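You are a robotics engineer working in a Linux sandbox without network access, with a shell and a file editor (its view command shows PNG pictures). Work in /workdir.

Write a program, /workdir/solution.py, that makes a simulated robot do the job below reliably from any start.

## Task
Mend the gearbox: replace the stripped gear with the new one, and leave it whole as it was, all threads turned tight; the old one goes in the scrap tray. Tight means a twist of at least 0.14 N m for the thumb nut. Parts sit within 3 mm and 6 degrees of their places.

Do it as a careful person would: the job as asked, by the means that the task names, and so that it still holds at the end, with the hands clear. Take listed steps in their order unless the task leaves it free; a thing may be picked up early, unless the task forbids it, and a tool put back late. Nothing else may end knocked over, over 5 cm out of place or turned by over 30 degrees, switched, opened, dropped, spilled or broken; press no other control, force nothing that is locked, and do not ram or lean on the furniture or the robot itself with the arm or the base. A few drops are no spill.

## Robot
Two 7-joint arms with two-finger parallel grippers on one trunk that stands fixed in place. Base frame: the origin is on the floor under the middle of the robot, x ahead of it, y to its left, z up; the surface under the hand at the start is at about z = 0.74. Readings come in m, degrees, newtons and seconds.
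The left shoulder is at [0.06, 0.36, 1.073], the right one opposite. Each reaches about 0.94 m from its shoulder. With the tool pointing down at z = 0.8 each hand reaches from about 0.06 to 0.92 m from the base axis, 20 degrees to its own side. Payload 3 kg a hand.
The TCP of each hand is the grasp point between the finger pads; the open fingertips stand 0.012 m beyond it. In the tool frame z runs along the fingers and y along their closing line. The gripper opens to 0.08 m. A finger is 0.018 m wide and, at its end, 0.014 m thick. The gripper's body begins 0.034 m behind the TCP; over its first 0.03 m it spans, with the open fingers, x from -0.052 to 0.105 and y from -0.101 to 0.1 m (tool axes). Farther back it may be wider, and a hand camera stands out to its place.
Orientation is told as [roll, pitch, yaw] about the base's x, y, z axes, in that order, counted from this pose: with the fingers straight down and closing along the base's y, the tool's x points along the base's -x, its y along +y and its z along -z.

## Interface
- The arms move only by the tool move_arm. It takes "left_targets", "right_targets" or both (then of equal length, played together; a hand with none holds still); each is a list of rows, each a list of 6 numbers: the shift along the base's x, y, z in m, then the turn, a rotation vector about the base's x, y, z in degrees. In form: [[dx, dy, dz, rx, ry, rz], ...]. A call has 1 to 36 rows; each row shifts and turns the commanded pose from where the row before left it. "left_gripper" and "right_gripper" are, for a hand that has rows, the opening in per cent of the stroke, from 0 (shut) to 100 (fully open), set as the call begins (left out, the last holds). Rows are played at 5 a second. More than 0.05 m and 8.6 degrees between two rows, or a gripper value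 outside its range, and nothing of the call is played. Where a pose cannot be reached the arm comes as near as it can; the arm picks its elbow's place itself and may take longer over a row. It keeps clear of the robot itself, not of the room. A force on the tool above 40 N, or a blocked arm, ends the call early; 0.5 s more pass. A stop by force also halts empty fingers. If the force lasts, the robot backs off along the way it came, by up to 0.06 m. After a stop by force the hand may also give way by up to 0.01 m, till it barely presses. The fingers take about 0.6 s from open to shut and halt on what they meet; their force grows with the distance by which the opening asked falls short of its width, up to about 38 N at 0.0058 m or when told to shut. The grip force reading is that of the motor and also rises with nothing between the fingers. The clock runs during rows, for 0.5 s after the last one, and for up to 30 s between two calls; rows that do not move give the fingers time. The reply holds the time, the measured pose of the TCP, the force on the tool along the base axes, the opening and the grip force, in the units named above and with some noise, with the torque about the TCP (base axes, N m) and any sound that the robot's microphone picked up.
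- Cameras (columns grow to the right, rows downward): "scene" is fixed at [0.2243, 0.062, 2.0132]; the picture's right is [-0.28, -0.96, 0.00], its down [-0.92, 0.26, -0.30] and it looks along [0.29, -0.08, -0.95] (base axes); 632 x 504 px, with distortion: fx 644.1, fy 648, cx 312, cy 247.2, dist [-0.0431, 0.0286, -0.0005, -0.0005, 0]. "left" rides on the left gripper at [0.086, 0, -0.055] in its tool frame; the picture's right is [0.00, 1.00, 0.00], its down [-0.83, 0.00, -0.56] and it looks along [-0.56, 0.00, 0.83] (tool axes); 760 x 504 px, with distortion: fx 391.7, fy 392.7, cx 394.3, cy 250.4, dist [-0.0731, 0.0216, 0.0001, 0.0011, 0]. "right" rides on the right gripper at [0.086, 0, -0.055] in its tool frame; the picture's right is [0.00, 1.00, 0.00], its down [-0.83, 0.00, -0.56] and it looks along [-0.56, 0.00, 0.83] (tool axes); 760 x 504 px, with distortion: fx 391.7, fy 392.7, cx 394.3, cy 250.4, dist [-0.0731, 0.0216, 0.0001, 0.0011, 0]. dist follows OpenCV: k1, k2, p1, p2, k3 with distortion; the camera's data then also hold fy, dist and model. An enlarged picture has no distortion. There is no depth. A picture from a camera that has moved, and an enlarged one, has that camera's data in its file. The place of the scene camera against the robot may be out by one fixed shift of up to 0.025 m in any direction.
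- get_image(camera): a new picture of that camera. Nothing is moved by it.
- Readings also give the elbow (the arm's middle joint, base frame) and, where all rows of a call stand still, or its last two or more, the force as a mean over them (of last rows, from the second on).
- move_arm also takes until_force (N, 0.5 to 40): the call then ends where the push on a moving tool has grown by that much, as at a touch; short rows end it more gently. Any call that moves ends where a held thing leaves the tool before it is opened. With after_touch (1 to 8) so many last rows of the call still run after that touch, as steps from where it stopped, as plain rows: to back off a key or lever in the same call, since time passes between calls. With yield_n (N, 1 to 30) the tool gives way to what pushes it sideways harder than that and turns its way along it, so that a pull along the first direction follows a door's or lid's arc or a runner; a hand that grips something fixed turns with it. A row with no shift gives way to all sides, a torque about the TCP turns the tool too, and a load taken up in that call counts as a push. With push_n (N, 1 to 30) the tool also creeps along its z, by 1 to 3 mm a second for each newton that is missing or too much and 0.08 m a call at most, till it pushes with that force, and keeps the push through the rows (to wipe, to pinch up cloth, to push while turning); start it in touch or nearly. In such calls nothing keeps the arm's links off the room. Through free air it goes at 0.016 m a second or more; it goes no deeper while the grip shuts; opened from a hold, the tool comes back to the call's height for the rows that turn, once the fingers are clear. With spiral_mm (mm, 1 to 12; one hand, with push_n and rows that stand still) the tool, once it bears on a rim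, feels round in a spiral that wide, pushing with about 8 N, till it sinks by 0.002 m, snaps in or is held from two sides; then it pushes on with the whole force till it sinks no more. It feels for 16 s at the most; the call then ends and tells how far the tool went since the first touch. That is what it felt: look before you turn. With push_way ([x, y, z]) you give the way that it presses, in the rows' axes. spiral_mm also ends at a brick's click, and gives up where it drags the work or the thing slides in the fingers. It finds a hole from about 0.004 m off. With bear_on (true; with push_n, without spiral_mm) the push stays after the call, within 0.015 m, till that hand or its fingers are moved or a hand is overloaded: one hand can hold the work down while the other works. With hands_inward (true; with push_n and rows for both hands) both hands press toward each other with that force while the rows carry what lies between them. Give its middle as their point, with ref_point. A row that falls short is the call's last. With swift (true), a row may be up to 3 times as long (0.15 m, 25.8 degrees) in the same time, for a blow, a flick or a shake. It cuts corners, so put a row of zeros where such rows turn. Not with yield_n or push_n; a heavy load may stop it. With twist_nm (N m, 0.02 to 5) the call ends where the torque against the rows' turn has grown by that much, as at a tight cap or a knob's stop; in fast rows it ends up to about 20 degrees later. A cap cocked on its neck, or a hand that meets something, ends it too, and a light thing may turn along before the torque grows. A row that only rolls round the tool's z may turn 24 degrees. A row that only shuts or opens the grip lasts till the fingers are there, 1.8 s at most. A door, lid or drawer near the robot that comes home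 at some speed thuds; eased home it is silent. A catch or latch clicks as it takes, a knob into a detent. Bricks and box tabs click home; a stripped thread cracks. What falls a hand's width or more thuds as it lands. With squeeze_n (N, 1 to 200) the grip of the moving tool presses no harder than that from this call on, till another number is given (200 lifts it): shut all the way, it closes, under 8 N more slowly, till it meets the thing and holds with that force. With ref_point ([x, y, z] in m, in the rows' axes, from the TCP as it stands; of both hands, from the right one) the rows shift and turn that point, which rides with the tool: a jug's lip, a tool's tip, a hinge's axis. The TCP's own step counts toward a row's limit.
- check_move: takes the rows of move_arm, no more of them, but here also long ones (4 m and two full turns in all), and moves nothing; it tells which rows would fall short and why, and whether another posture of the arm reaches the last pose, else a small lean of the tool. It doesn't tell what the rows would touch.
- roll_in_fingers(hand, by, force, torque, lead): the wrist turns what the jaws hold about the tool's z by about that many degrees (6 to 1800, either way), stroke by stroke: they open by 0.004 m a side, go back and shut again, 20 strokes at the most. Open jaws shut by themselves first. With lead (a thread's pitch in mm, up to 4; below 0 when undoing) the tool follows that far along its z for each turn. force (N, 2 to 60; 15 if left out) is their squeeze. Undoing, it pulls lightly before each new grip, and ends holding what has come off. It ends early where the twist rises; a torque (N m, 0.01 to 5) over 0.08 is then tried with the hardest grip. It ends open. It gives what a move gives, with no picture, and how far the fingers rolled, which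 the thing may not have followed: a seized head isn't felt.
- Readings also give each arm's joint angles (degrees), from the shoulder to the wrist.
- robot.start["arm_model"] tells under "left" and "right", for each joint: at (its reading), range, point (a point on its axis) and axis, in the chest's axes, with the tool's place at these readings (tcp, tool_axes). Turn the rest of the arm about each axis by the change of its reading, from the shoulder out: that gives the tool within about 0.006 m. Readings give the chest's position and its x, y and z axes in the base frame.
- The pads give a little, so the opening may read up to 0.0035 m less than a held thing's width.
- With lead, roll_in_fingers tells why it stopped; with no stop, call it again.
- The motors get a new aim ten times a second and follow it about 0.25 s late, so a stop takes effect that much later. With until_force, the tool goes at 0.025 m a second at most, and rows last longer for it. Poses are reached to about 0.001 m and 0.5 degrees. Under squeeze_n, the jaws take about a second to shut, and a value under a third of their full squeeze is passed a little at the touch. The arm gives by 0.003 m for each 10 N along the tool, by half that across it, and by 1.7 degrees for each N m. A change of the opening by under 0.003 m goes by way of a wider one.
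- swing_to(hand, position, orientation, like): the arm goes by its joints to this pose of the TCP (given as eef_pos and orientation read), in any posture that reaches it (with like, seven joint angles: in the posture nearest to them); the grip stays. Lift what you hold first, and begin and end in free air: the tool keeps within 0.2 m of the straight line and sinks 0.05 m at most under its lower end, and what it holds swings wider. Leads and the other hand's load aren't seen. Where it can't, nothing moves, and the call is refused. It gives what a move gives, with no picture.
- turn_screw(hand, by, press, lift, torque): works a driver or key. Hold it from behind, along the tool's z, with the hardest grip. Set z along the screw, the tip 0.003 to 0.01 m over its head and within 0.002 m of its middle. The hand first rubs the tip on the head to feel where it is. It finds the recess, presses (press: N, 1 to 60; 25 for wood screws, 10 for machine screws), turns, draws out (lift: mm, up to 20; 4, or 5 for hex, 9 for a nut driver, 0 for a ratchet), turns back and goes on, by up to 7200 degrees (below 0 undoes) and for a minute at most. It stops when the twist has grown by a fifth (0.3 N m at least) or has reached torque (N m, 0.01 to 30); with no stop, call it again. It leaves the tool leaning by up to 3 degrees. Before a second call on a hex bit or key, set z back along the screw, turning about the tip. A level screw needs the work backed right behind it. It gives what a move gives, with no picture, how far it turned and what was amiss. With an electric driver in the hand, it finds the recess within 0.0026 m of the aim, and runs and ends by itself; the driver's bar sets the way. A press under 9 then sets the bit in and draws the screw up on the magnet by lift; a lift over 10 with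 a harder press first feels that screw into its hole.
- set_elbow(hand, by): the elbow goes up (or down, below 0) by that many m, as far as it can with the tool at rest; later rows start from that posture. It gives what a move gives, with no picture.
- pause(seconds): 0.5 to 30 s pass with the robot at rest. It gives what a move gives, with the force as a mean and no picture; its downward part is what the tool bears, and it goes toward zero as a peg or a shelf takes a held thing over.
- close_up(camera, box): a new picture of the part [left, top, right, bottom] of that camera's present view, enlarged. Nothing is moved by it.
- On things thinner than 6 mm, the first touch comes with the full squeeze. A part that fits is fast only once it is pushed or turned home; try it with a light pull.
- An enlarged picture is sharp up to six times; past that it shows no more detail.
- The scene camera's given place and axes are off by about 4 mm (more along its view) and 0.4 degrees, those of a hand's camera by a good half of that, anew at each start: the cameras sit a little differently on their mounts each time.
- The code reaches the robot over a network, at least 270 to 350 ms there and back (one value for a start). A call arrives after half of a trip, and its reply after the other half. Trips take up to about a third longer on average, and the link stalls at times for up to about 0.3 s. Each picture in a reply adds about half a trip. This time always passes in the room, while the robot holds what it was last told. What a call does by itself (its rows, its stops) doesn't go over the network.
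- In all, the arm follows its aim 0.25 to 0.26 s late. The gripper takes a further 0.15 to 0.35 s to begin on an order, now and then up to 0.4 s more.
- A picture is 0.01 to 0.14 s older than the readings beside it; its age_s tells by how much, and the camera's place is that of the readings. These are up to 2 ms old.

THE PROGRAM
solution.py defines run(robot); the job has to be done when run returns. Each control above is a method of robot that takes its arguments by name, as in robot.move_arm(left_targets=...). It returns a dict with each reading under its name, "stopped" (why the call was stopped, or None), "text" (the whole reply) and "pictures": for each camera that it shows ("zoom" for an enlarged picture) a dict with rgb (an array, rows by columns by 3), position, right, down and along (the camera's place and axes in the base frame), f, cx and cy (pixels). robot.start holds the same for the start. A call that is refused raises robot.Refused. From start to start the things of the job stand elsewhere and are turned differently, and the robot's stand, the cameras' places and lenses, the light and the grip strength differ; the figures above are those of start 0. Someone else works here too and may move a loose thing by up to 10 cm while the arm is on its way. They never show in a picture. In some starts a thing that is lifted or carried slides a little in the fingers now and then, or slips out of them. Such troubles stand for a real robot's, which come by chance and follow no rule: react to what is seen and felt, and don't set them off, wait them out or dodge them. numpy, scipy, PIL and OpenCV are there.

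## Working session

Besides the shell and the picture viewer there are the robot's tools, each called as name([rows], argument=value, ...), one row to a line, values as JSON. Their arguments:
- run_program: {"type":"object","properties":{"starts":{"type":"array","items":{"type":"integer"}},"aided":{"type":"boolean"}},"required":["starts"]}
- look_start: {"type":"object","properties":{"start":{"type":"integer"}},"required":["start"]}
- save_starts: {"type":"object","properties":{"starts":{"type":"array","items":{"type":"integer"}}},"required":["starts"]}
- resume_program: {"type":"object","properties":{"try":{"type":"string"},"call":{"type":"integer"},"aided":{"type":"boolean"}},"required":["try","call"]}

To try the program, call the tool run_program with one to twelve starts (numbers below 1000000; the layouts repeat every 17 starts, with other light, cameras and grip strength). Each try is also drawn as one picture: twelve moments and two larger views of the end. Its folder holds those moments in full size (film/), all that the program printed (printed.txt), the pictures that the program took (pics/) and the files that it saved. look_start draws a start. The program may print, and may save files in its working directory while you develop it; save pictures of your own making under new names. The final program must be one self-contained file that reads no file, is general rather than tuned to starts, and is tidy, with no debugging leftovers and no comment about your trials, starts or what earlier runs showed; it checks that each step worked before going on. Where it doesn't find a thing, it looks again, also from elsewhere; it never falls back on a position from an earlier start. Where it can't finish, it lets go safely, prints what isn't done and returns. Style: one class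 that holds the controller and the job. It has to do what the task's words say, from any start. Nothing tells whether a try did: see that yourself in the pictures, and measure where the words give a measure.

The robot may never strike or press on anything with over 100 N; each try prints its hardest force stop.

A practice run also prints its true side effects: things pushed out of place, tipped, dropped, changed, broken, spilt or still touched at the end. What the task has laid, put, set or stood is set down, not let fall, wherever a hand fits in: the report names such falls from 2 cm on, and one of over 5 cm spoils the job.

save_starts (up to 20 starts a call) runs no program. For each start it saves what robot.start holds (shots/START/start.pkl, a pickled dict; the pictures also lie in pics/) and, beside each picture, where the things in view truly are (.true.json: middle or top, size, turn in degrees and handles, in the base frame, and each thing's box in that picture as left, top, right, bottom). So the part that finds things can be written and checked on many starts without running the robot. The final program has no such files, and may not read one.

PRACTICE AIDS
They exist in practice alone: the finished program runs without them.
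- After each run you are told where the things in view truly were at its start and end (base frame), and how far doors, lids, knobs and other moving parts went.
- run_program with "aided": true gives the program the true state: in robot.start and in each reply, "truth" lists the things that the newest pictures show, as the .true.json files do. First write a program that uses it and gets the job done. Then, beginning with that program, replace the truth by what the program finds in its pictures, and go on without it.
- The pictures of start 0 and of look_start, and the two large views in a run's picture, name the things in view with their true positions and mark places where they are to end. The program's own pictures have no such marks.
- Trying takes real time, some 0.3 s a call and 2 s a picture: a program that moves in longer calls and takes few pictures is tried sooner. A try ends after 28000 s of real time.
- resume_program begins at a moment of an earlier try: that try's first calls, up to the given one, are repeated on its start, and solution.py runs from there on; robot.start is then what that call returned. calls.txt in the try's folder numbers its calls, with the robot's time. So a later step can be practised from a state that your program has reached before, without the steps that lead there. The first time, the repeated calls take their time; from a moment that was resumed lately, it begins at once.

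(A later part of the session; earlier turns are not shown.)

```bash
cd /workdir && wc -l src/*.py && cat src/a_head.py && cat build.py
```

```text
  204 src/a_head.py
  534 src/b_vision.py
 1034 src/c_job.py
 1772 total
"""Replace the stripped gear of the gearbox and build the gearbox up again.

The gearbox frame has u along the bridge (toward the horn), v across it (away
from the robot) and z up from the table top.  A part's frame has its origin in
the middle of its underside.  Poses are 4 x 4 matrices; lengths are in metres.
"""
from itertools import product
from types import SimpleNamespace as Record

import cv2
import numpy as np
from scipy.ndimage import gaussian_filter1d, maximum_filter1d
from scipy.optimize import least_squares
from scipy.spatial.transform import Rotation

MM = 0.001
UP = np.array([0.0, 0.0, 1.0])

# The robot.
HANDS = ('left', 'right')
TOOL_DOWN = np.diag([-1.0, 1.0, -1.0])
CAMERA_AT = np.array([0.086, 0.0, -0.055])
FINGERTIP = 12 * MM
STROKE = 80 * MM
ARM_LENGTH, WRIST_ABOVE, WRIST_BEHIND = 0.718, 0.207, 0.088
SPIN_LIMIT = 144.0
PITCHES, ROLLS = (-28, -14, 0, 15, 30, 45), (-28, -14, 0, 14, 28)
PLAY, TOPPLE = 14 * MM, 40.0

# The bench and the gearbox.
TABLE_ABOUT = 0.74
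TRAVEL_HEIGHT, CARRY_HEIGHT = 0.14, 0.04
POST, SHAFT = 91.9 * MM, 32.9 * MM
TRAY_SIZE, TRAY_RIM, TRAY_FLOOR = (0.108, 0.084), 22 * MM, 4 * MM
HORN_DOTS, HORN_DOT_RING = 12, 12.7 * MM
THREAD_PITCH, THREAD_LENGTH = 0.8 * MM, 5 * MM
TIGHT_ENOUGH, TIGHT_AIM = 0.18, 0.22
FOUND, FOUND_FALLEN, MOST_STEPS = 0.4, 0.33, 16
CRAMPED, BARRED = 300.0, 1e4
FINE_CELL = 2 * MM
MAP_CELL, MAP_CORNER, MAP_SIZE = 5 * MM, np.array([-0.55, -0.40]), (141, 221)


def shape(colour, drums=(), bores=(), block=None, grip=(0, 0), press=(0, 0), reversible=False):
    """A thing's form from sizes in mm.

    Drums are (radius, foot, top, kind of edge), bores are (u, radius, z), and a block is (half length, half width,
    height).  A part is gripped at grip (height of the TCP, width) and pressed home at press (height, opening).
    The slack is how far it can slide and still be held, and the middle is that of its widest piece.
    """
    drums = [(r * MM, z0 * MM, z1 * MM, kind) for r, z0, z1, kind in drums]
    block = None if block is None else np.array(block) * MM
    radius, foot, top = max(drums)[:3] if drums else (block[1], 0.0, block[2])
    height = drums[-1][2] if drums else top
    return Record(colour=colour, drums=drums, bores=np.array(bores).reshape(-1, 3) * MM, block=block,
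                  grip=grip[0] * MM, width=grip[1] * MM, press=np.array(press) * MM, radius=radius, height=height,
                  middle=UP * (foot + top) / 2, slack=height - grip[0] * MM + FINGERTIP, reversible=reversible,
                  edges=None)


DISC, PINION = (23.1, 0, 8, 'toothed'), (7.9, 8, 18, 'faint')
HORN = shape('yellow', [(16.4, 0, 13, 'sharp')], [(0, 5.2, 0)], grip=(14, 33.3), press=(13, 2))
NUT = shape('yellow', [(7, 0, 2.5, 'sharp'), (10.5, 2.5, 11.6, 'sharp')], [(0, 2.7, 0), (0, 2.7, 11.6)],
            grip=(15.5, 20.6), press=(11.6, 2))
BRIDGE = shape('red', block=(104, 15, 12), grip=(14, 29.8), press=(12, 8), reversible=True,
               bores=[(-91.9, 2.8, 12), (-32.9, 2.8, 12), (0, 2.8, 12), (32.9, 9.5, 12), (91.9, 2.8, 12)])
OUTPUT_GEAR = shape('black', [DISC, (8.5, 8, 26, 'sharp'), (5, 26, 36, 'sharp')], grip=(23, 16.7), press=(36, 2))
BLUE_GEAR = shape('blue', [DISC, PINION, (5.5, 18, 21, 'faint')], [(0, 2.8, 0), (0, 2.8, 21)],
                  grip=(22.2, 16.5), press=(19.5, 11))
SLEEVE = shape('grey', [(6, 0, 12.4, 'sharp')], [(0, 3.2, 0), (0, 3.2, 12.4)],
               grip=(14, 11.6), press=(12.4, 9), reversible=True)
OLD_GEAR = shape('brown', [DISC, PINION], [(0, 2.8, 0), (0, 2.8, 18)], grip=(22.2, 16.5))
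NEW_GEAR = shape('white', [DISC, PINION], [(0, 2.8, 0), (0, 2.8, 18)], grip=(22.2, 16.5), press=(18, 11))

# What stays on the gearbox, and the pieces of the tray: form, u and v (mm).
FIXTURES = [(shape(None, block=(105, 34, 29)), 0, 0), (shape(None, block=(129, 12, 5)), 0, 0),
            (shape('yellow', block=(11, 5, 23)), -78, -36), (shape('yellow', [(10, 29, 41, 'toothed')]), -65, 0),
            *[(shape(None, [(7, 29, 64, 'sharp'), (2.5, 64, 85, 'sharp')]), u, 0) for u in (-91.9, 91.9)],
            *[(shape('yellow', [(6, 29, top, 'sharp')]), u, 0) for u, top in ((-32.9, 32), (0, 42), (32.9, 52))],
            *[(shape(None, [(2.5, 29, 72, 'sharp')]), u, 0) for u in (-32.9, 0, 32.9)]]
TRAY_PIECES = [(shape('green', block=(54, 42, 4)), 0, 0),
               *[(shape('green', block=(54, 2.5, 22)), 0, v) for v in (-41, 41)],
               *[(shape('green', block=(2.5, 42, 22)), u, 0) for u in (-53, 53)]]

# Name, form, place along u, height of the seat and of the pin's tip (mm), in the order of taking apart.
PARTS = (('horn', HORN, SHAFT, 79, 88),
         ('right nut', NUT, POST, 76, 84.5),
         ('left nut', NUT, -POST, 76, 84.5),
         ('bridge', BRIDGE, 0.0, 64, 88),
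         ('output gear', OUTPUT_GEAR, SHAFT, 52, 72),
         ('blue gear', BLUE_GEAR, 0.0, 42, 72),
         ('sleeve', SLEEVE, -SHAFT, 50, 72),
         ('stripped gear', OLD_GEAR, -SHAFT, 32, 72),
         ('new gear', NEW_GEAR, -SHAFT, 32, 72))


# ---------------------------------------------------------------- geometry

def turn(axis, degrees):
    return Rotation.from_euler(axis, degrees, degrees=True).as_matrix()


def frame(origin, axes=np.eye(3)):
    pose = np.eye(4)
    pose[:3, :3], pose[:3, 3] = axes, origin
    return pose


def carry(pose, points):
    return np.asarray(points) @ pose[:3, :3].T + pose[:3, 3]


def shifted(pose, by):
    return frame(pose[:3, 3] + by, pose[:3, :3])


def raised(pose, z):
    """The pose, moved up or down to the level z."""
    return shifted(pose, UP * (z - pose[2, 3]))


def heading(pose):
    """Turn of a frame about the vertical, in degrees, read from its y axis."""
    return np.degrees(np.arctan2(-pose[0, 1], pose[1, 1]))


def tool_pose(position, yaw, pitch=0.0, roll=0.0):
    """Fingers down but for a pitch about their closing line, which lifts the camera, and a roll of that line."""
    return frame(position, turn('ZXY', [yaw, roll, pitch]) @ TOOL_DOWN)


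def tilt(pose):
    """The angle between a frame's z axis and the vertical, in degrees."""
    return np.degrees(np.arccos(np.clip(pose[2, 2], -1, 1)))


def swivel(way, onto):
    """The shortest turn from one direction onto another."""
    normal = np.cross(way, onto)
    sine = np.linalg.norm(normal) + 1e-12
    return Rotation.from_rotvec(normal / sine * np.arctan2(sine, np.dot(way, onto))).as_matrix()


def backed(pose, by):
    """The tool pose, drawn back along the fingers."""
    return pose @ frame([0, 0, -by])


def righting(form, down):
    """The pitch and roll of the hand that bring a part nearest upright, and the tilt that is left.

    down is the part's own downward direction in the tool frame.  Where the part would topple anyway, both are 0.
    """
    if form.reversible or form is OLD_GEAR:
        down = np.where(down[..., 2:] < -0.1, -down, down)
    needed = np.degrees([np.arctan2(-down[..., 0], down[..., 2]), np.arcsin(np.clip(-down[..., 1], -1, 1))])
    needed[0] *= np.abs(needed[1]) < 70
    pitch, roll = np.clip(needed[0], PITCHES[0], PITCHES[-1]), np.clip(needed[1], ROLLS[0], ROLLS[-1])
    left = np.hypot(needed[0] - pitch, needed[1] - roll)
    return pitch * (left < TOPPLE), roll * (left < TOPPLE), left


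def passable(form, down):
    """Whether a part is held upside down, and so that the other hand can get at its top."""
    return (-down[..., 2] > np.where(down[..., 0] > 0, 0.5, 0.9)) & (not form.reversible and form is not OLD_GEAR)


def about_middle(form, middle, axes):
    """The pose of a form with these axes and its middle here."""
    return frame(middle - axes @ form.middle, axes)


def wrap(angle, period=360.0):
    return (angle + period / 2) % period - period / 2


def apart(first, second):
    """Level distance between two poses."""
    return np.hypot(*(first - second)[:2, 3])


def ring(radius, z, angles):
    return np.stack([radius * np.cos(angles), radius * np.sin(angles), np.full(len(angles), z)], -1)


def lattice(xs, ys, step):
    """Level points that fill a rectangle."""
    lines = [np.linspace(*ends, int(round(abs(ends[1] - ends[0]) / step)) + 1) for ends in (xs, ys)]
    return np.stack(np.meshgrid(*lines, [0.0]), -1).reshape(-1, 3)


def grid_of_shifts(reach, step):
    ends = np.array([-1, 1]) * round(reach / step) * step
    return lattice(ends, ends, step)


def hull(form, margin=0.0):
    """Points on the form's outer edges, set out by a margin."""
    if form.block is not None:
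        length, width, height = form.block + [margin, margin, 0]
        return np.vstack([lattice([-length, length], [-width, width], 0.007) + UP * z for z in (0, height)])
    angles = np.linspace(0, 2 * np.pi, 24, endpoint=False)
    return np.vstack([ring((radius + margin) * share, z, angles)
                      for radius, *levels, _ in form.drums for z in levels for share in (1, 0.65, 0.3)])
import sys,glob,re
s=''.join(open(f).read() for f in sorted(glob.glob('/workdir/src/*.py')))
if 'final' in sys.argv: s=''.join(l for l in s.splitlines(True) if '#DEV' not in l)
else: s+=open('/workdir/dev/hooks.py').read()+''.join(open(f).read() for f in sys.argv[1:])
compile(s,'solution.py','exec'); open('/workdir/solution.py','w').write(s); print(len(s.splitlines()),'lines')
```

```bash
cd /workdir && cat src/b_vision.py
```

```text
# ---------------------------------------------------------------- pictures

def make_view(picture, mount=np.eye(4)):
    """A picture in logarithmic colours, with its camera's pose corrected by the mount's error."""
    axes = Rotation.from_matrix(np.array([picture['right'], picture['down'], picture['along']]).T).as_matrix()
    given = frame(picture['position'], axes)
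    image = np.log(picture['rgb'].astype(np.float32) + 10)
    dist = picture.get('dist')
    lens = np.array([[picture['f'], 0, picture['cx']], [0, picture.get('fy', picture['f']), picture['cy']], [0, 0, 1]])
    return Record(given=given, pose=given @ mount, lens=lens, dist=np.zeros(5) if dist is None else np.array(dist),
                  image=image, blurred={}, fields={}, blind=np.zeros(image.shape[:2], bool))


def project(view, points, pose=None):
    pose = view.pose if pose is None else pose
    x, y, depth = np.tensordot(pose[:3, :3].T, points - pose[:3, 3], (1, -1))
    depth = np.maximum(depth, np.maximum(np.abs(x) + np.abs(y), 1e-3) / 3)
    x, y = x / depth, y / depth
    k1, k2, p1, p2, k3 = view.dist
    rr = x * x + y * y
    gain = 1 + rr * (k1 + rr * (k2 + rr * k3))
    x, y = x * gain + 2 * p1 * x * y + p2 * (rr + 2 * x * x), y * gain + p1 * (rr + 2 * y * y) + 2 * p2 * x * y
    return np.stack([view.lens[0, 0] * x + view.lens[0, 2], view.lens[1, 1] * y + view.lens[1, 2]], -1)


def cast(view, pixels, z):
    """Where the rays of these pixels meet the level z."""
    flat = cv2.undistortPoints(np.asarray(pixels, float).reshape(-1, 1, 2), view.lens, view.dist).reshape(-1, 2)
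    rays = np.c_[flat, np.ones(len(flat))] @ view.pose[:3, :3].T
    eye = view.pose[:3, 3]
    return eye + rays * ((z - eye[2]) / np.minimum(rays[:, 2], -1e-3))[:, None]


def pixels_per_metre(view, point):
    return view.lens[0, 0] / max((point - view.pose[:3, 3]) @ view.pose[:3, 2], 0.03)


def smoothed(view, sigma):
    sigma = round(2 ** (round(2 * np.log2(max(sigma, 0.7))) / 2), 2)
    if sigma not in view.blurred:
        view.blurred[sigma] = cv2.GaussianBlur(view.image, (0, 0), sigma)
    return view.blurred[sigma], sigma


def sample(image, pixels):
    count = pixels.size // 2
    rows = np.zeros((-(-count // 1024) * 1024, 2), np.float32)
    rows[:count] = pixels.reshape(-1, 2)
    values = cv2.remap(image, rows.reshape(-1, 1024, 2), None, cv2.INTER_LINEAR, borderMode=cv2.BORDER_REPLICATE)
    return values.reshape(len(rows), -1)[:count].reshape(pixels.shape[:-1] + image.shape[2:])


def in_sight(view, pixels):
    height, width = view.blind.shape
    x, y = np.rint(pixels[..., 0]).astype(int), np.rint(pixels[..., 1]).astype(int)
    inside = (x > 2) & (x < width - 3) & (y > 2) & (y < height - 3)
    return inside & ~view.blind[np.clip(y, 0, height - 1), np.clip(x, 0, width - 1)]


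def table_colour(view):
    """The picture's usual near-grey colour, which is that of the table."""
    colours = view.image[::6, ::6][~view.blind[::6, ::6]]
    grey = np.ptp(colours, axis=1) < 0.3
    return np.median(colours[grey] if grey.mean() > 0.1 else colours, axis=0)


def likeness(view, colour):
    """For each pixel, from 0 to 1: how well its difference from the table's colour fits a colour's name."""
    step = smoothed(view, 0.7)[0] - table_colour(view)
    red, blue, light = step[..., 0] - step[..., 1], step[..., 2] - step[..., 1], step.mean(-1)
    tint = np.hypot(red, blue)
    margins = {'yellow': (-blue - 0.45, red - 0.02, 0.7 - red), 'red': (red - 0.6,),
               'blue': (blue - red - 0.45, blue - 0.1), 'green': (-red - 0.2, -blue - 0.15),
               'brown': (red - 0.15, -blue - 0.15), 'black': (-light - 0.25, 0.4 - tint),
               'white': (light, 0.35 - tint), 'grey': (0.35 - tint,)}[colour]
    return (np.clip(np.min(margins, axis=0) / 0.2 + 0.5, 0, 1) * ~view.blind).astype(np.float32)


# ---------------------------------------------------------------- outlines of parts

def hidden(form, points, eye):
    """Which points the form hides from the eye, all in the form's frame."""
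    ray = eye - points + 1e-9

    def passage(axis, low, high):
        ends = (np.array([[low], [high]]) - points[:, axis]) / ray[:, axis]
        return np.maximum(ends.min(0), 0.004), ends.max(0)

    if form.block is not None:
        length, width = form.block[:2] - 0.2 * MM
        spans = np.array([passage(0, -length, length), passage(1, -width, width), passage(2, 0, form.height)])
        return spans[:, 0].max(0) < spans[:, 1].min(0)
    covered = np.zeros(len(points), bool)
    nearest = -(points * ray)[:, :2].sum(1) / (ray * ray)[:, :2].sum(1)
    for radius, z0, z1, _ in form.drums:
        enter, leave = passage(2, z0, z1)
        at = points + ray * np.clip(nearest, enter, leave)[:, None]
        covered |= (enter < leave) & (np.hypot(at[:, 0], at[:, 1]) < radius - 0.2 * MM)
    return covered


def sharp_edges(form):
    """Points on the form's edges, their tangents, and the kind of edge."""
    edges = []

    def circle(radius, z, kind='sharp', u=0.0):
        angles = np.linspace(0, 2 * np.pi, int(np.clip(radius / MM * 4, 20, 48)), endpoint=False)
        edges.extend(zip(ring(radius, z, angles) + [u, 0, 0], ring(1, 0, angles + np.pi / 2), [kind] * len(angles)))

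    for radius, z0, z1, kind in form.drums:
        for z in (z0, z1):
            if not any(wider > radius and foot <= z <= top for wider, foot, top, _ in form.drums):
                circle(radius, z, kind)
    for u, radius, z in form.bores:
        circle(radius, z, u=u)
    if form.block is not None:
        length, width, height = form.block
        for side, z in product((-1, 1), (0, height)):
            edges += [([u, side * width, z], [1, 0, 0], 'sharp') for u in np.linspace(-length, length, 34)[1:-1]]
            edges += [([side * length, v, z], [0, 1, 0], 'sharp') for v in np.linspace(-width, width, 14)[1:-1]]
    return [np.array(column) for column in zip(*edges)]


def outline(view, form, pose, others=()):
    """The form's edges and flanks that the camera sees: points and tangents in the form's frame, and which are toothed.

    A faint edge counts only where it stands out against something else.  The others are (form, pose) in the way.
    """
    eye = (view.pose - pose)[:3, 3] @ pose[:3, :3]
    form.edges = form.edges or sharp_edges(form)
    pieces = [form.edges]
    for radius, z0, z1, kind in form.drums:
        spread = np.arccos(min(radius / max(np.hypot(eye[0], eye[1]), 1e-6), 1.0))
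        if kind != 'toothed' and spread > 0.5 and z1 - z0 > 4 * MM:
            flanks = ring(radius, z0, np.arctan2(eye[1], eye[0]) + np.array([-spread, spread]))
            pieces.append(((flanks + np.arange(1, 5)[:, None, None] * (z1 - z0) / 5 * UP).reshape(8, 3), [UP] * 8, [kind] * 8))
    points, tangents, kinds = (np.concatenate(column) for column in zip(*pieces))
    keep = ~hidden(form, points, eye)
    if 'faint' in kinds:
        keep &= (kinds != 'faint') | ~hidden(form, points, 2 * points - eye)
    for other, at in others:
        inverse = np.linalg.inv(at)
        keep &= ~hidden(other, carry(inverse @ pose, points), carry(inverse, view.pose[:3, 3]))
    return points[keep], tangents[keep], kinds[keep] == 'toothed'


def across(view, points, tangents):
    """Pixels of edge points, and the unit normals of the edges in the picture."""
    pixels = project(view, points)
    along = project(view, points + tangents * 0.2 * MM) - pixels
    along /= np.maximum(np.linalg.norm(along, axis=-1, keepdims=True), 1e-9)
    return pixels, np.stack([along[:, 1], -along[:, 0]], -1)


def edge_steps(view, pixels, normals, toothed, scale, blur):
    """The colour step across the edge at each pixel (..., edge point, 2)."""
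    steps = np.zeros(pixels.shape[:-1], np.float32)
    for group, width in ((~toothed, blur), (toothed, max(blur, 1.1 * MM))):
        if group.any():
            image, sigma = smoothed(view, width * scale)
            at, off = pixels[..., group, :], normals[group] * sigma
            steps[..., group] = np.linalg.norm(sample(image, at + off) - sample(image, at - off), axis=-1)
    return steps


def match(view, form, pose, shifts, blur, others=(), contrast=0.15, teeth=1.0):
    """For each shift of the pose: how well the picture shows the form's edges there, from 0 to 1.

    An edge of this contrast counts half, and teeth is the weight of toothed edges.
    """
    points, tangents, toothed = outline(view, form, pose, others)
    if len(points) < 12:
        return np.zeros(len(shifts))
    points = carry(pose, points)
    _, normals = across(view, points, tangents @ pose[:3, :3].T)
    weights, scores = np.where(toothed, teeth, 1.0), []
    for first in range(0, len(shifts), 2000):
        pixels = project(view, points + shifts[first:first + 2000, None])
        steps = edge_steps(view, pixels, normals, toothed, pixels_per_metre(view, pose[:3, 3]), blur)
        seen = in_sight(view, pixels) * weights
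        scores.append((seen * steps ** 2 / (steps ** 2 + contrast ** 2)).sum(1) / np.maximum(seen.sum(1), 0.6 * weights.sum()))
    return np.concatenate(scores)


def nearest_edges(view, form, pose, nudged, reach, others):
    """A row for each point of the outline in sight.

    It holds the pixels to the nearest edge, that edge's weight, the pixels searched, and the pixels that the point
    goes toward the edge in each of the nudged poses.
    """
    points, tangents, toothed = outline(view, form, pose, others)
    pixels, normals = across(view, carry(pose, points), tangents @ pose[:3, :3].T)
    seen, scale = in_sight(view, pixels), pixels_per_metre(view, pose[:3, 3])
    if not seen.any():
        return np.zeros((0, 3 + len(nudged)))
    points, toothed, pixels, normals = points[seen], toothed[seen], pixels[seen], normals[seen]
    span = np.where(toothed, max(reach, 1.6 * MM), max(reach, 1.5 / scale)) * scale
    grid = np.linspace(-1, 1, 21)
    steps = edge_steps(view, pixels + grid[:, None, None] * (normals * span[:, None]), normals, toothed, scale, 0.25 * MM)
    peaks = (steps[1:-1] >= steps[:-2]) & (steps[1:-1] > steps[2:])
    merit = peaks * np.minimum(steps[1:-1], 0.4) * (1 - 0.6 * grid[1:-1, None] ** 2)
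    best, index = merit.argmax(0) + 1, np.arange(len(points))
    before, top, after = steps[best - 1, index], steps[best, index], steps[best + 1, index]
    offset = (grid[best] + 0.05 * np.clip((after - before) / (2 * top - before - after + 1e-9), -1, 1)) * span
    weight = (merit.max(0) > 0) * top ** 2 / (top ** 2 + 0.1 ** 2)
    return np.column_stack([offset, weight, span,
                            *[((project(view, carry(other, points)) - pixels) * normals).sum(1) for other in nudged]])


def fit(views, form, pose, spread, start, others=()):
    """Fit the outline to the pictures' edges, first within start of it.

    The form's middle is expected to shift, and its axes to turn (degrees), by the six values of spread or less.
    Returns the fitted pose and, for each point of its outline, how well it lies on an edge, from 0 to 1.
    """
    def moved(x):
        turned = Rotation.from_rotvec((x * spread)[3:], degrees=True).as_matrix() @ pose[:3, :3]
        return about_middle(form, carry(pose, form.middle) + (x * spread)[:3], turned)

    x = np.zeros(6)
    for reach in np.geomspace(start, 0.7 * MM, 5):
        nudged = [moved(x + nudge) for nudge in 0.01 * np.eye(6)]
        rows = np.vstack([nearest_edges(view, form, moved(x), nudged, reach, others) for view in views])
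        if len(rows) < 12:
            return pose, np.zeros(1)
        (offset, weight, span), slope, change = rows[:, :3].T, rows[:, 3:] * 100, np.zeros(6)
        for _ in range(4):
            miss = (offset - slope @ change) / (0.4 * span)
            trust = weight / (1 + miss ** 2) ** 2 / (0.8 * span) ** 2
            change = np.linalg.solve(slope.T @ (slope * trust[:, None]) + np.eye(6), slope.T @ (trust * offset) - x)
        x = x + change
    return moved(x), weight * (np.abs(offset - slope @ change) < 0.55 * span)


def settle(view, form, pose, reach):
    """The level shift within reach that fits best; returns the pose and the share of its outline on edges."""
    shifts = grid_of_shifts(reach, 0.75 * MM)
    pose = shifted(pose, shifts[match(view, form, pose, shifts, 0.5 * MM).argmax()])
    yaw, start = (0.0, 1.2 * MM) if form.block is None else (3.0, 3 * MM)
    pose, support = fit([view], form, pose, np.array([3 * MM, 3 * MM, 0, 0, 0, yaw]), start)
    return pose, support.mean()


def horn_dots(view, pose):
    """Centre the horn on its ring of dark dots; returns its pose, turned so that x meets a dot, and their contrast."""
    angles = np.linspace(0, 2 * np.pi, 10 * HORN_DOTS, endpoint=False)
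    light = smoothed(view, 0.4 * MM * pixels_per_metre(view, pose[:3, 3]))[0][..., 1].copy()
    wave = np.exp(1j * HORN_DOTS * angles)
    for reach, step in ((2.0 * MM, 0.4 * MM), (0.4 * MM, 0.08 * MM)):
        shifts = grid_of_shifts(reach, step)
        beat = -sample(light, project(view, carry(pose, ring(HORN_DOT_RING, HORN.height, angles)) + shifts[:, None])) @ wave
        best = np.abs(beat).argmax()
        pose = shifted(pose, shifts[best])
    phase = np.degrees(np.angle(beat[best])) / HORN_DOTS
    return pose @ frame([0, 0, 0], turn('z', phase)), 2 * np.abs(beat[best]) / len(angles)


# ---------------------------------------------------------------- finding things

def find_gearbox(view, table):
    """The gearbox frame, from two nuts and a horn in a row on a red bar; None if the picture has no such row."""
    _, _, stats, centres = cv2.connectedComponentsWithStats((likeness(view, 'yellow') > 0.5).astype(np.uint8))
    spots = cast(view, centres[1:], table + 0.085) if len(centres) > 1 else np.zeros((0, 3))
    sizes = np.array([2 * np.sqrt(area / np.pi) / pixels_per_metre(view, spot) for spot, area in zip(spots, stats[1:, 4])])
    spots = spots[(sizes > 0.012) & (sizes < 0.06)]
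    red, best, best_merit = likeness(view, 'red'), None, 0.35
    for first in spots:
        for last in spots:
            length = np.linalg.norm(last - first)
            if abs(length - 2 * POST) > 0.02:
                continue
            along = (last - first) / length
            box = frame([*(first + last)[:2] / 2, table], turn('z', np.degrees(np.arctan2(along[1], along[0]))))
            miss = np.linalg.norm(spots - carry(box, [SHAFT, 0, 0.085]), axis=1).min()
            bar = carry(box, np.linspace([-0.075, 0, 0.076], [0.005, 0, 0.076], 20))
            merit = sample(red, project(view, bar)).mean() - miss / 0.03 - abs(length - 2 * POST) / 0.06
            if merit > best_merit:
                best, best_merit = box, merit
    return best


def patches(view, colour, z):
    """Each patch of a colour, laid on the level z: the frame of the rectangle round it, its length and its width."""
    mask = cv2.morphologyEx((likeness(view, colour) > 0.5).astype(np.uint8), cv2.MORPH_CLOSE, np.ones((5, 5), np.uint8))
    for contour in cv2.findContours(mask, cv2.RETR_EXTERNAL, cv2.CHAIN_APPROX_NONE)[0]:
        if cv2.contourArea(contour) > 60:
            middle, (length, width), angle = cv2.minAreaRect(cast(view, contour, z)[:, :2].astype(np.float32))
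            yield frame([*middle, z], turn('z', angle + 90 * (width > length))), max(length, width), min(length, width)


def find_tray(view, table):
    """The frame of the scrap tray, on the table; None unless the picture shows all of it."""
    for pose, length, width in patches(view, 'green', table + TRAY_RIM / 2):
        ray = pose[:3, 3] - view.pose[:3, 3]
        walls = TRAY_RIM * np.abs(ray @ pose[:3, :2]) / -ray[2]
        rim = carry(pose, lattice(np.array([-0.48, 0.48]) * length, np.array([-0.48, 0.48]) * width, 0.01))
        if np.abs([length, width] - walls - TRAY_SIZE).max() < 0.012 and in_sight(view, project(view, rim)).mean() > 0.97:
            return raised(pose, table)
    return None


def face(form):
    """Points on the form's upper faces, where it shows its colour."""
    if form.block is not None:
        return lattice([-0.085, 0.085], [-0.011, 0.011], 0.022) + UP * form.height
    return ring(0.7 * form.radius, max(form.drums)[2], np.arange(12) * np.pi / 6)


def find_part(view, form, near, reach, allowed=None):
    """The best fit of an upright part on the level of the pose near, within reach of it and where allowed(places).

    Returns its pose and its merit, from 0 to 1.
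    """
    colours, guesses = likeness(view, form.colour), [near]
    if form.block is not None:
        guesses = [frame(near[:3, 3], turn('z', half) @ pose[:3, :3]) for half in (0, 180)
                   for pose, length, width in patches(view, form.colour, near[2, 3] + form.height)
                   if length > 0.1 and width > 0.015 and apart(pose, near) < reach + 0.06]
    best, best_merit = near, 0.0
    for guess in guesses:
        shifts = grid_of_shifts(reach, 2 * MM)
        shifts = shifts[allowed(guess[:3, 3] + shifts)] if allowed else shifts
        if not len(shifts):
            continue
        pixels = project(view, carry(guess, face(form)) + shifts[:, None])
        colour = (sample(colours, pixels) * in_sight(view, pixels)).mean(1)
        shifts, colour = shifts[colour > 0.55], colour[colour > 0.55]
        score = colour * match(view, form, guess, shifts, 0.8 * MM) if len(shifts) else np.zeros(1)
        for _ in range(4):
            index = score.argmax()
            if score[index] < 0.12:
                break
            pose, share = settle(view, form, shifted(guess, shifts[index]), 2.5 * MM)
            if share * colour[index] > best_merit:
                best, best_merit = pose, share * colour[index]
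            score[np.linalg.norm(shifts - shifts[index], axis=1) < 8 * MM] = 0
    return best, best_merit


def show_colour(view, form, others):
    """For each pixel: how well it could show the form and not a known thing of its colour, and whether it is bare table."""
    colours = likeness(view, form.colour)
    for other, at in others:
        if other.colour == form.colour:
            cv2.fillConvexPoly(colours, cv2.convexHull(project(view, carry(at, hull(other, 1 * MM))).astype(np.int32)), 0)
    bare = cv2.erode(bare_table(view).astype(np.float32), np.ones((3, 3)))
    return np.dstack([colours * (1 - bare), bare])


def colour_shown(views, colours, points):
    """For each set of points (..., point, 3): how much of it has the colour in the two pictures that show most.

    It is none where the pictures see through to the table.
    """
    shares = []
    for view, colour in zip(views, colours):
        pixels = project(view, points)
        shares.append((sample(colour, pixels) * in_sight(view, pixels)[..., None]).mean(-2))
    colour, bare = np.moveaxis(shares, -1, 0)
    return np.sort(colour, axis=0)[-2:].mean(0) * (bare.mean(0) < 0.3)


def edge_field(view, sigma):
    """For each pixel: a vector at twice the angle of its edge, as long as the edge is clear, from 0 to 1."""
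    image, sigma = smoothed(view, sigma)
    if sigma not in view.fields:
        x, y = (cv2.Sobel(image, -1, *way, scale=sigma / 4) for way in ((1, 0), (0, 1)))
        xx, yy, xy = ((first * second).sum(-1) for first, second in ((x, x), (y, y), (x, y)))
        view.fields[sigma] = np.dstack([xx - yy, 2 * xy]) / (xx + yy + 0.1 ** 2)[..., None]
    return view.fields[sigma]


def alignment(views, form, pose, shifts, blur, others=()):
    """For each shift of the pose: how well the pictures' edges run along its outline, 1 at best and 0 by chance."""
    total, count = np.zeros(len(shifts)), 0.0
    for view in views:
        points, tangents, toothed = outline(view, form, pose, others)
        points, scale = carry(pose, points), pixels_per_metre(view, pose[:3, 3])
        x, y = across(view, points, tangents @ pose[:3, :3].T)[1].T
        for group, width in ((~toothed, blur), (toothed, 1.1 * MM)):
            if group.any():
                pixels = project(view, points[group] + shifts[:, None])
                field, seen = sample(edge_field(view, width * scale), pixels), in_sight(view, pixels)
                total += (seen * (field[..., 0] * (x * x - y * y)[group] + field[..., 1] * (2 * x * y)[group])).sum(1)
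                count = count + (0.5 + 0.5 * seen).sum(1)
    return total / np.maximum(count, 60)


def attitudes(form, places):
    """Axes for every way that a round part can lie, or that a bar can which covers these places."""
    if len(places) < 3:
        return []
    if form.block is not None:
        way = np.linalg.svd(places[:, :2] - places[:, :2].mean(0), full_matrices=False)[2][0]
        return turn('ZYX', np.array(list(product((-3, 0, 3, 177, 180, 183), range(-24, 25, 4), range(-90, 90, 15))))
                    + [np.degrees(np.arctan2(way[1], way[0])), 0, 0])
    return turn('ZY', [[yaw, slope] for slope in range(0, 91 if form.reversible else 181, 10)
                       for yaw in np.linspace(0, 360, int(27 * np.sin(np.radians(slope))) + 1, endpoint=False)])


def resting(form, axes, floor, cells):
    """The places of the form's middle where it rests with these axes, lowered over the cells of the floor.

    It must be borne on both sides along its slope and must not be overhanging across it.
    """
    points, play = (hull(form) - form.middle) @ axes.T, 0.1 * form.radius + 0.4 * MM
    points = points[points[:, 2] < points[:, 2].min() + 0.045]
    under = cells[:, None] + np.rint(points[:, :2] / FINE_CELL).astype(int) @ [1, floor.columns]
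    heights = (floor.solid[under] - points[:, 2]).max(1)
    touching = floor.near[under] - points[:, 2] > heights[:, None] - play
    ways = ring(1, 0, np.arctan2(axes[1, 2], axes[0, 2]) + np.arange(4) * np.pi / 2)
    beyond = points @ ways.T > [2 * MM, -play, 2 * MM, -play]
    return (floor.places[cells] + heights[:, None] * UP)[(touching @ beyond.astype(np.float32)).all(1)]


def find_fallen(views, form, floor, pin, others):
    """The best fit of a part, however it rests on the floor or hangs on its pin; returns its pose and its merit.

    The floor is a square grid of places with the heights of what is solid there and of what is near, and with the
    cells to be searched.  The pin is a list of places.
    """
    colours = [show_colour(view, form, others) for view in views]
    core = 0.7 * (hull(form) - form.middle)
    core, guesses = core[::len(core) // 24], {}
    above = floor.places[floor.cells] + floor.solid[floor.cells, None] * UP
    shown = [colour_shown(views, colours, above[:, None] + ring(0.3 * form.radius, z, np.arange(3) * 2.1))
             for z in np.arange(6 * MM, form.radius + 8 * MM, 6 * MM)]
    cells = floor.cells[np.max(shown, axis=0) > 0.4]
    for axes in attitudes(form, floor.places[cells]):
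        middles = np.vstack([resting(form, axes, floor, cells), pin])
        colour = colour_shown(views, colours, middles[:, None] + core @ axes.T)
        tiles = np.floor(middles[:, :2] / 0.06) @ [1000, 1]
        for tile in np.unique(tiles[colour > 0.4]):
            chosen = (tiles == tile) & (colour > 0.4)
            here, key = middles[chosen], (tile, round(tilt(axes) / 10))
            scores = alignment(views, form, about_middle(form, here.mean(0), axes), here - here.mean(0), 0.7 * MM)
            scores *= 1 + colour[chosen]
            if scores.max() > guesses.get(key, [0])[0]:
                guesses[key] = scores.max(), about_middle(form, here[scores.argmax()], axes)
    best, best_merit = None, 0.0
    for score, guess in sorted(guesses.values(), key=lambda guess: -guess[0])[:12]:
        pose, _ = fit(views, form, guess, np.array([1.5 * MM] * 3 + [4.0] * 3), 2.0 * MM, others)
        colour = colour_shown(views, colours, carry(pose, form.middle + core))
        merit = alignment(views, form, pose, np.zeros((1, 3)), 0.35 * MM, others)[0] * (1 + colour) / 2
        dev_fit(form, guess, pose, score, colour, merit)  #DEV
        if merit > best_merit:
            best, best_merit = pose, merit
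    return best, best_merit


def slide_in_hand(view, form, pose):
    """How far below this pose the held part hangs."""
    drops = np.arange(-4 * MM, form.slack, 0.25 * MM)
    shifts = (lattice([-0.7 * MM, 0.7 * MM], [-0.7 * MM, 0.7 * MM], 0.7 * MM) - drops[:, None, None] * UP).reshape(-1, 3)
    scores = match(view, form, pose, shifts, 0.3 * MM, contrast=0.4, teeth=0.2)
    return drops[scores.reshape(len(drops), -1).mean(1).argmax()]


def bare_table(view):
    """The pixels that show nothing but the table top."""
    image = smoothed(view, 1.4)[0]
    step = image - table_colour(view)
    slope = np.sqrt(sum(cv2.Sobel(image, -1, *way, scale=1 / 8) ** 2 for way in ((1, 0), (0, 1))).sum(-1))
    plain = (np.ptp(step, axis=-1) < 0.16) & ~view.blind
    plain &= slope < max(0.018, 3.5 * np.median(slope[plain])) if plain.any() else False
    plain = cv2.erode(plain.astype(np.uint8), np.ones((5, 5), np.uint8))
    count, labels, stats, _ = cv2.connectedComponentsWithStats(plain, connectivity=4)
    bare = np.zeros(plain.shape, np.uint8)
    for label in range(1, count):
        area = labels == label if stats[label, cv2.CC_STAT_AREA] > 0.04 * plain.size else None
        if area is not None and abs(np.median(step[area])) < 0.3:
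            bare[area] = 1
    return cv2.dilate(cv2.morphologyEx(bare, cv2.MORPH_CLOSE, np.ones((3, 3), np.uint8)), np.ones((7, 7), np.uint8)) > 0


def finger_mask(view, tcp, width):
    """The pixels that the fingers cover at this opening."""
    mask = np.zeros(view.blind.shape, np.uint8)
    pad = [(x, y, z) for x in (0.0, 0.010) for y in (0.0, 0.016) for z in (-0.012, 0.013)]
    shank = [(x, y, z) for x in (-0.012, 0.012) for y, z in ((0.006, 0.012), (0.016, 0.012), (0.008, -0.034), (0.034, -0.034))]
    for side in (-1, 1):
        for corners in (pad, shank):
            pixels = project(view, carry(tcp, (np.array(corners) + [0, width / 2, 0]) * [1, side, 1]))
            cv2.fillConvexPoly(mask, cv2.convexHull(pixels.astype(np.int32)), 1)
    return mask > 0


def landmarks(view, box):
    """The tops of the horn and the nuts that the picture shows near their seats.

    Each is (view, point in the gearbox frame, pixel, pixels per metre, the horn's turn or None).
    """
    for _, form, u, seat, _ in PARTS[:3]:
        pose = box @ frame([u, 0, seat * MM])
        if not in_sight(view, project(view, carry(pose, ring(form.radius, form.height, np.arange(8))))).all():
            continue
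        pose, merit = find_part(view, form, pose, 14 * MM)
        pose, contrast = horn_dots(view, pose) if form is HORN else (pose, 1.0)
        if merit > FOUND and contrast > 0.1:
            yield (view, [u, 0, seat * MM + form.height], project(view, carry(pose, UP * form.height)),
                   pixels_per_metre(view, pose[:3, 3]), heading(pose) if form is HORN else None)


def adjust(marks, box):
    """The camera's error on its mount and the gearbox frame that best explain the landmarks, and each one's miss."""
    spread = np.array([2 * MM, 2 * MM, 4 * MM, 0.005, 0.005, 0.005, 0.02, 0.02, 0.01, 3.0])

    def unpack(x):
        x = x * spread
        return (frame(x[:3], Rotation.from_rotvec(x[3:6]).as_matrix()),
                frame(box[:3, 3] + x[6:9], turn('z', x[9]) @ box[:3, :3]))

    def misses(x):
        mount, moved = unpack(x)
        return np.array([project(view, carry(moved, point), view.given @ mount) - pixel for view, point, pixel, _, _ in marks])

    scales = np.array([mark[3] for mark in marks])[:, None]
    x = least_squares(lambda x: np.r_[(misses(x) / np.hypot(0.3, 0.1 * MM * scales)).ravel(), x],
                      np.zeros(len(spread)), loss='soft_l1', f_scale=2).x
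    return (*unpack(x), np.linalg.norm(misses(x) / scales, axis=1))


def hand_surface(opening):
    """Points on the hand in the tool frame, with a small margin: fingers, body, what it carries, and wrist."""
    def sheet(xs, ys, z):
        return (lattice(xs, ys, 6.0) + UP * z) * MM

    half = opening / 2 / MM
    side = np.vstack([sheet([-9, 9], [half, half + 14], 12), sheet([-10, 10], [half, half + 16], 0),
                      sheet([-11, 11], [half + 16, half + 30], -18), sheet([-21, 21], [0, 103], -34),
                      *[sheet([x, x], [0, 104], z) for x, z in ((-26, -55), (26, -55), (-33, -85), (33, -85))],
                      sheet([-55, -28], [0, 19], -43), sheet([72, 100], [0, 19], -48), sheet([112, 112], [0, 19], -66)])
    angles = np.linspace(0, 2 * np.pi, 24, endpoint=False)
    return np.vstack([side, side * [1, -1, 1], ring(0.05, -0.108, angles), ring(0.06, -0.17, angles), ring(0.06, -0.24, angles)])
```

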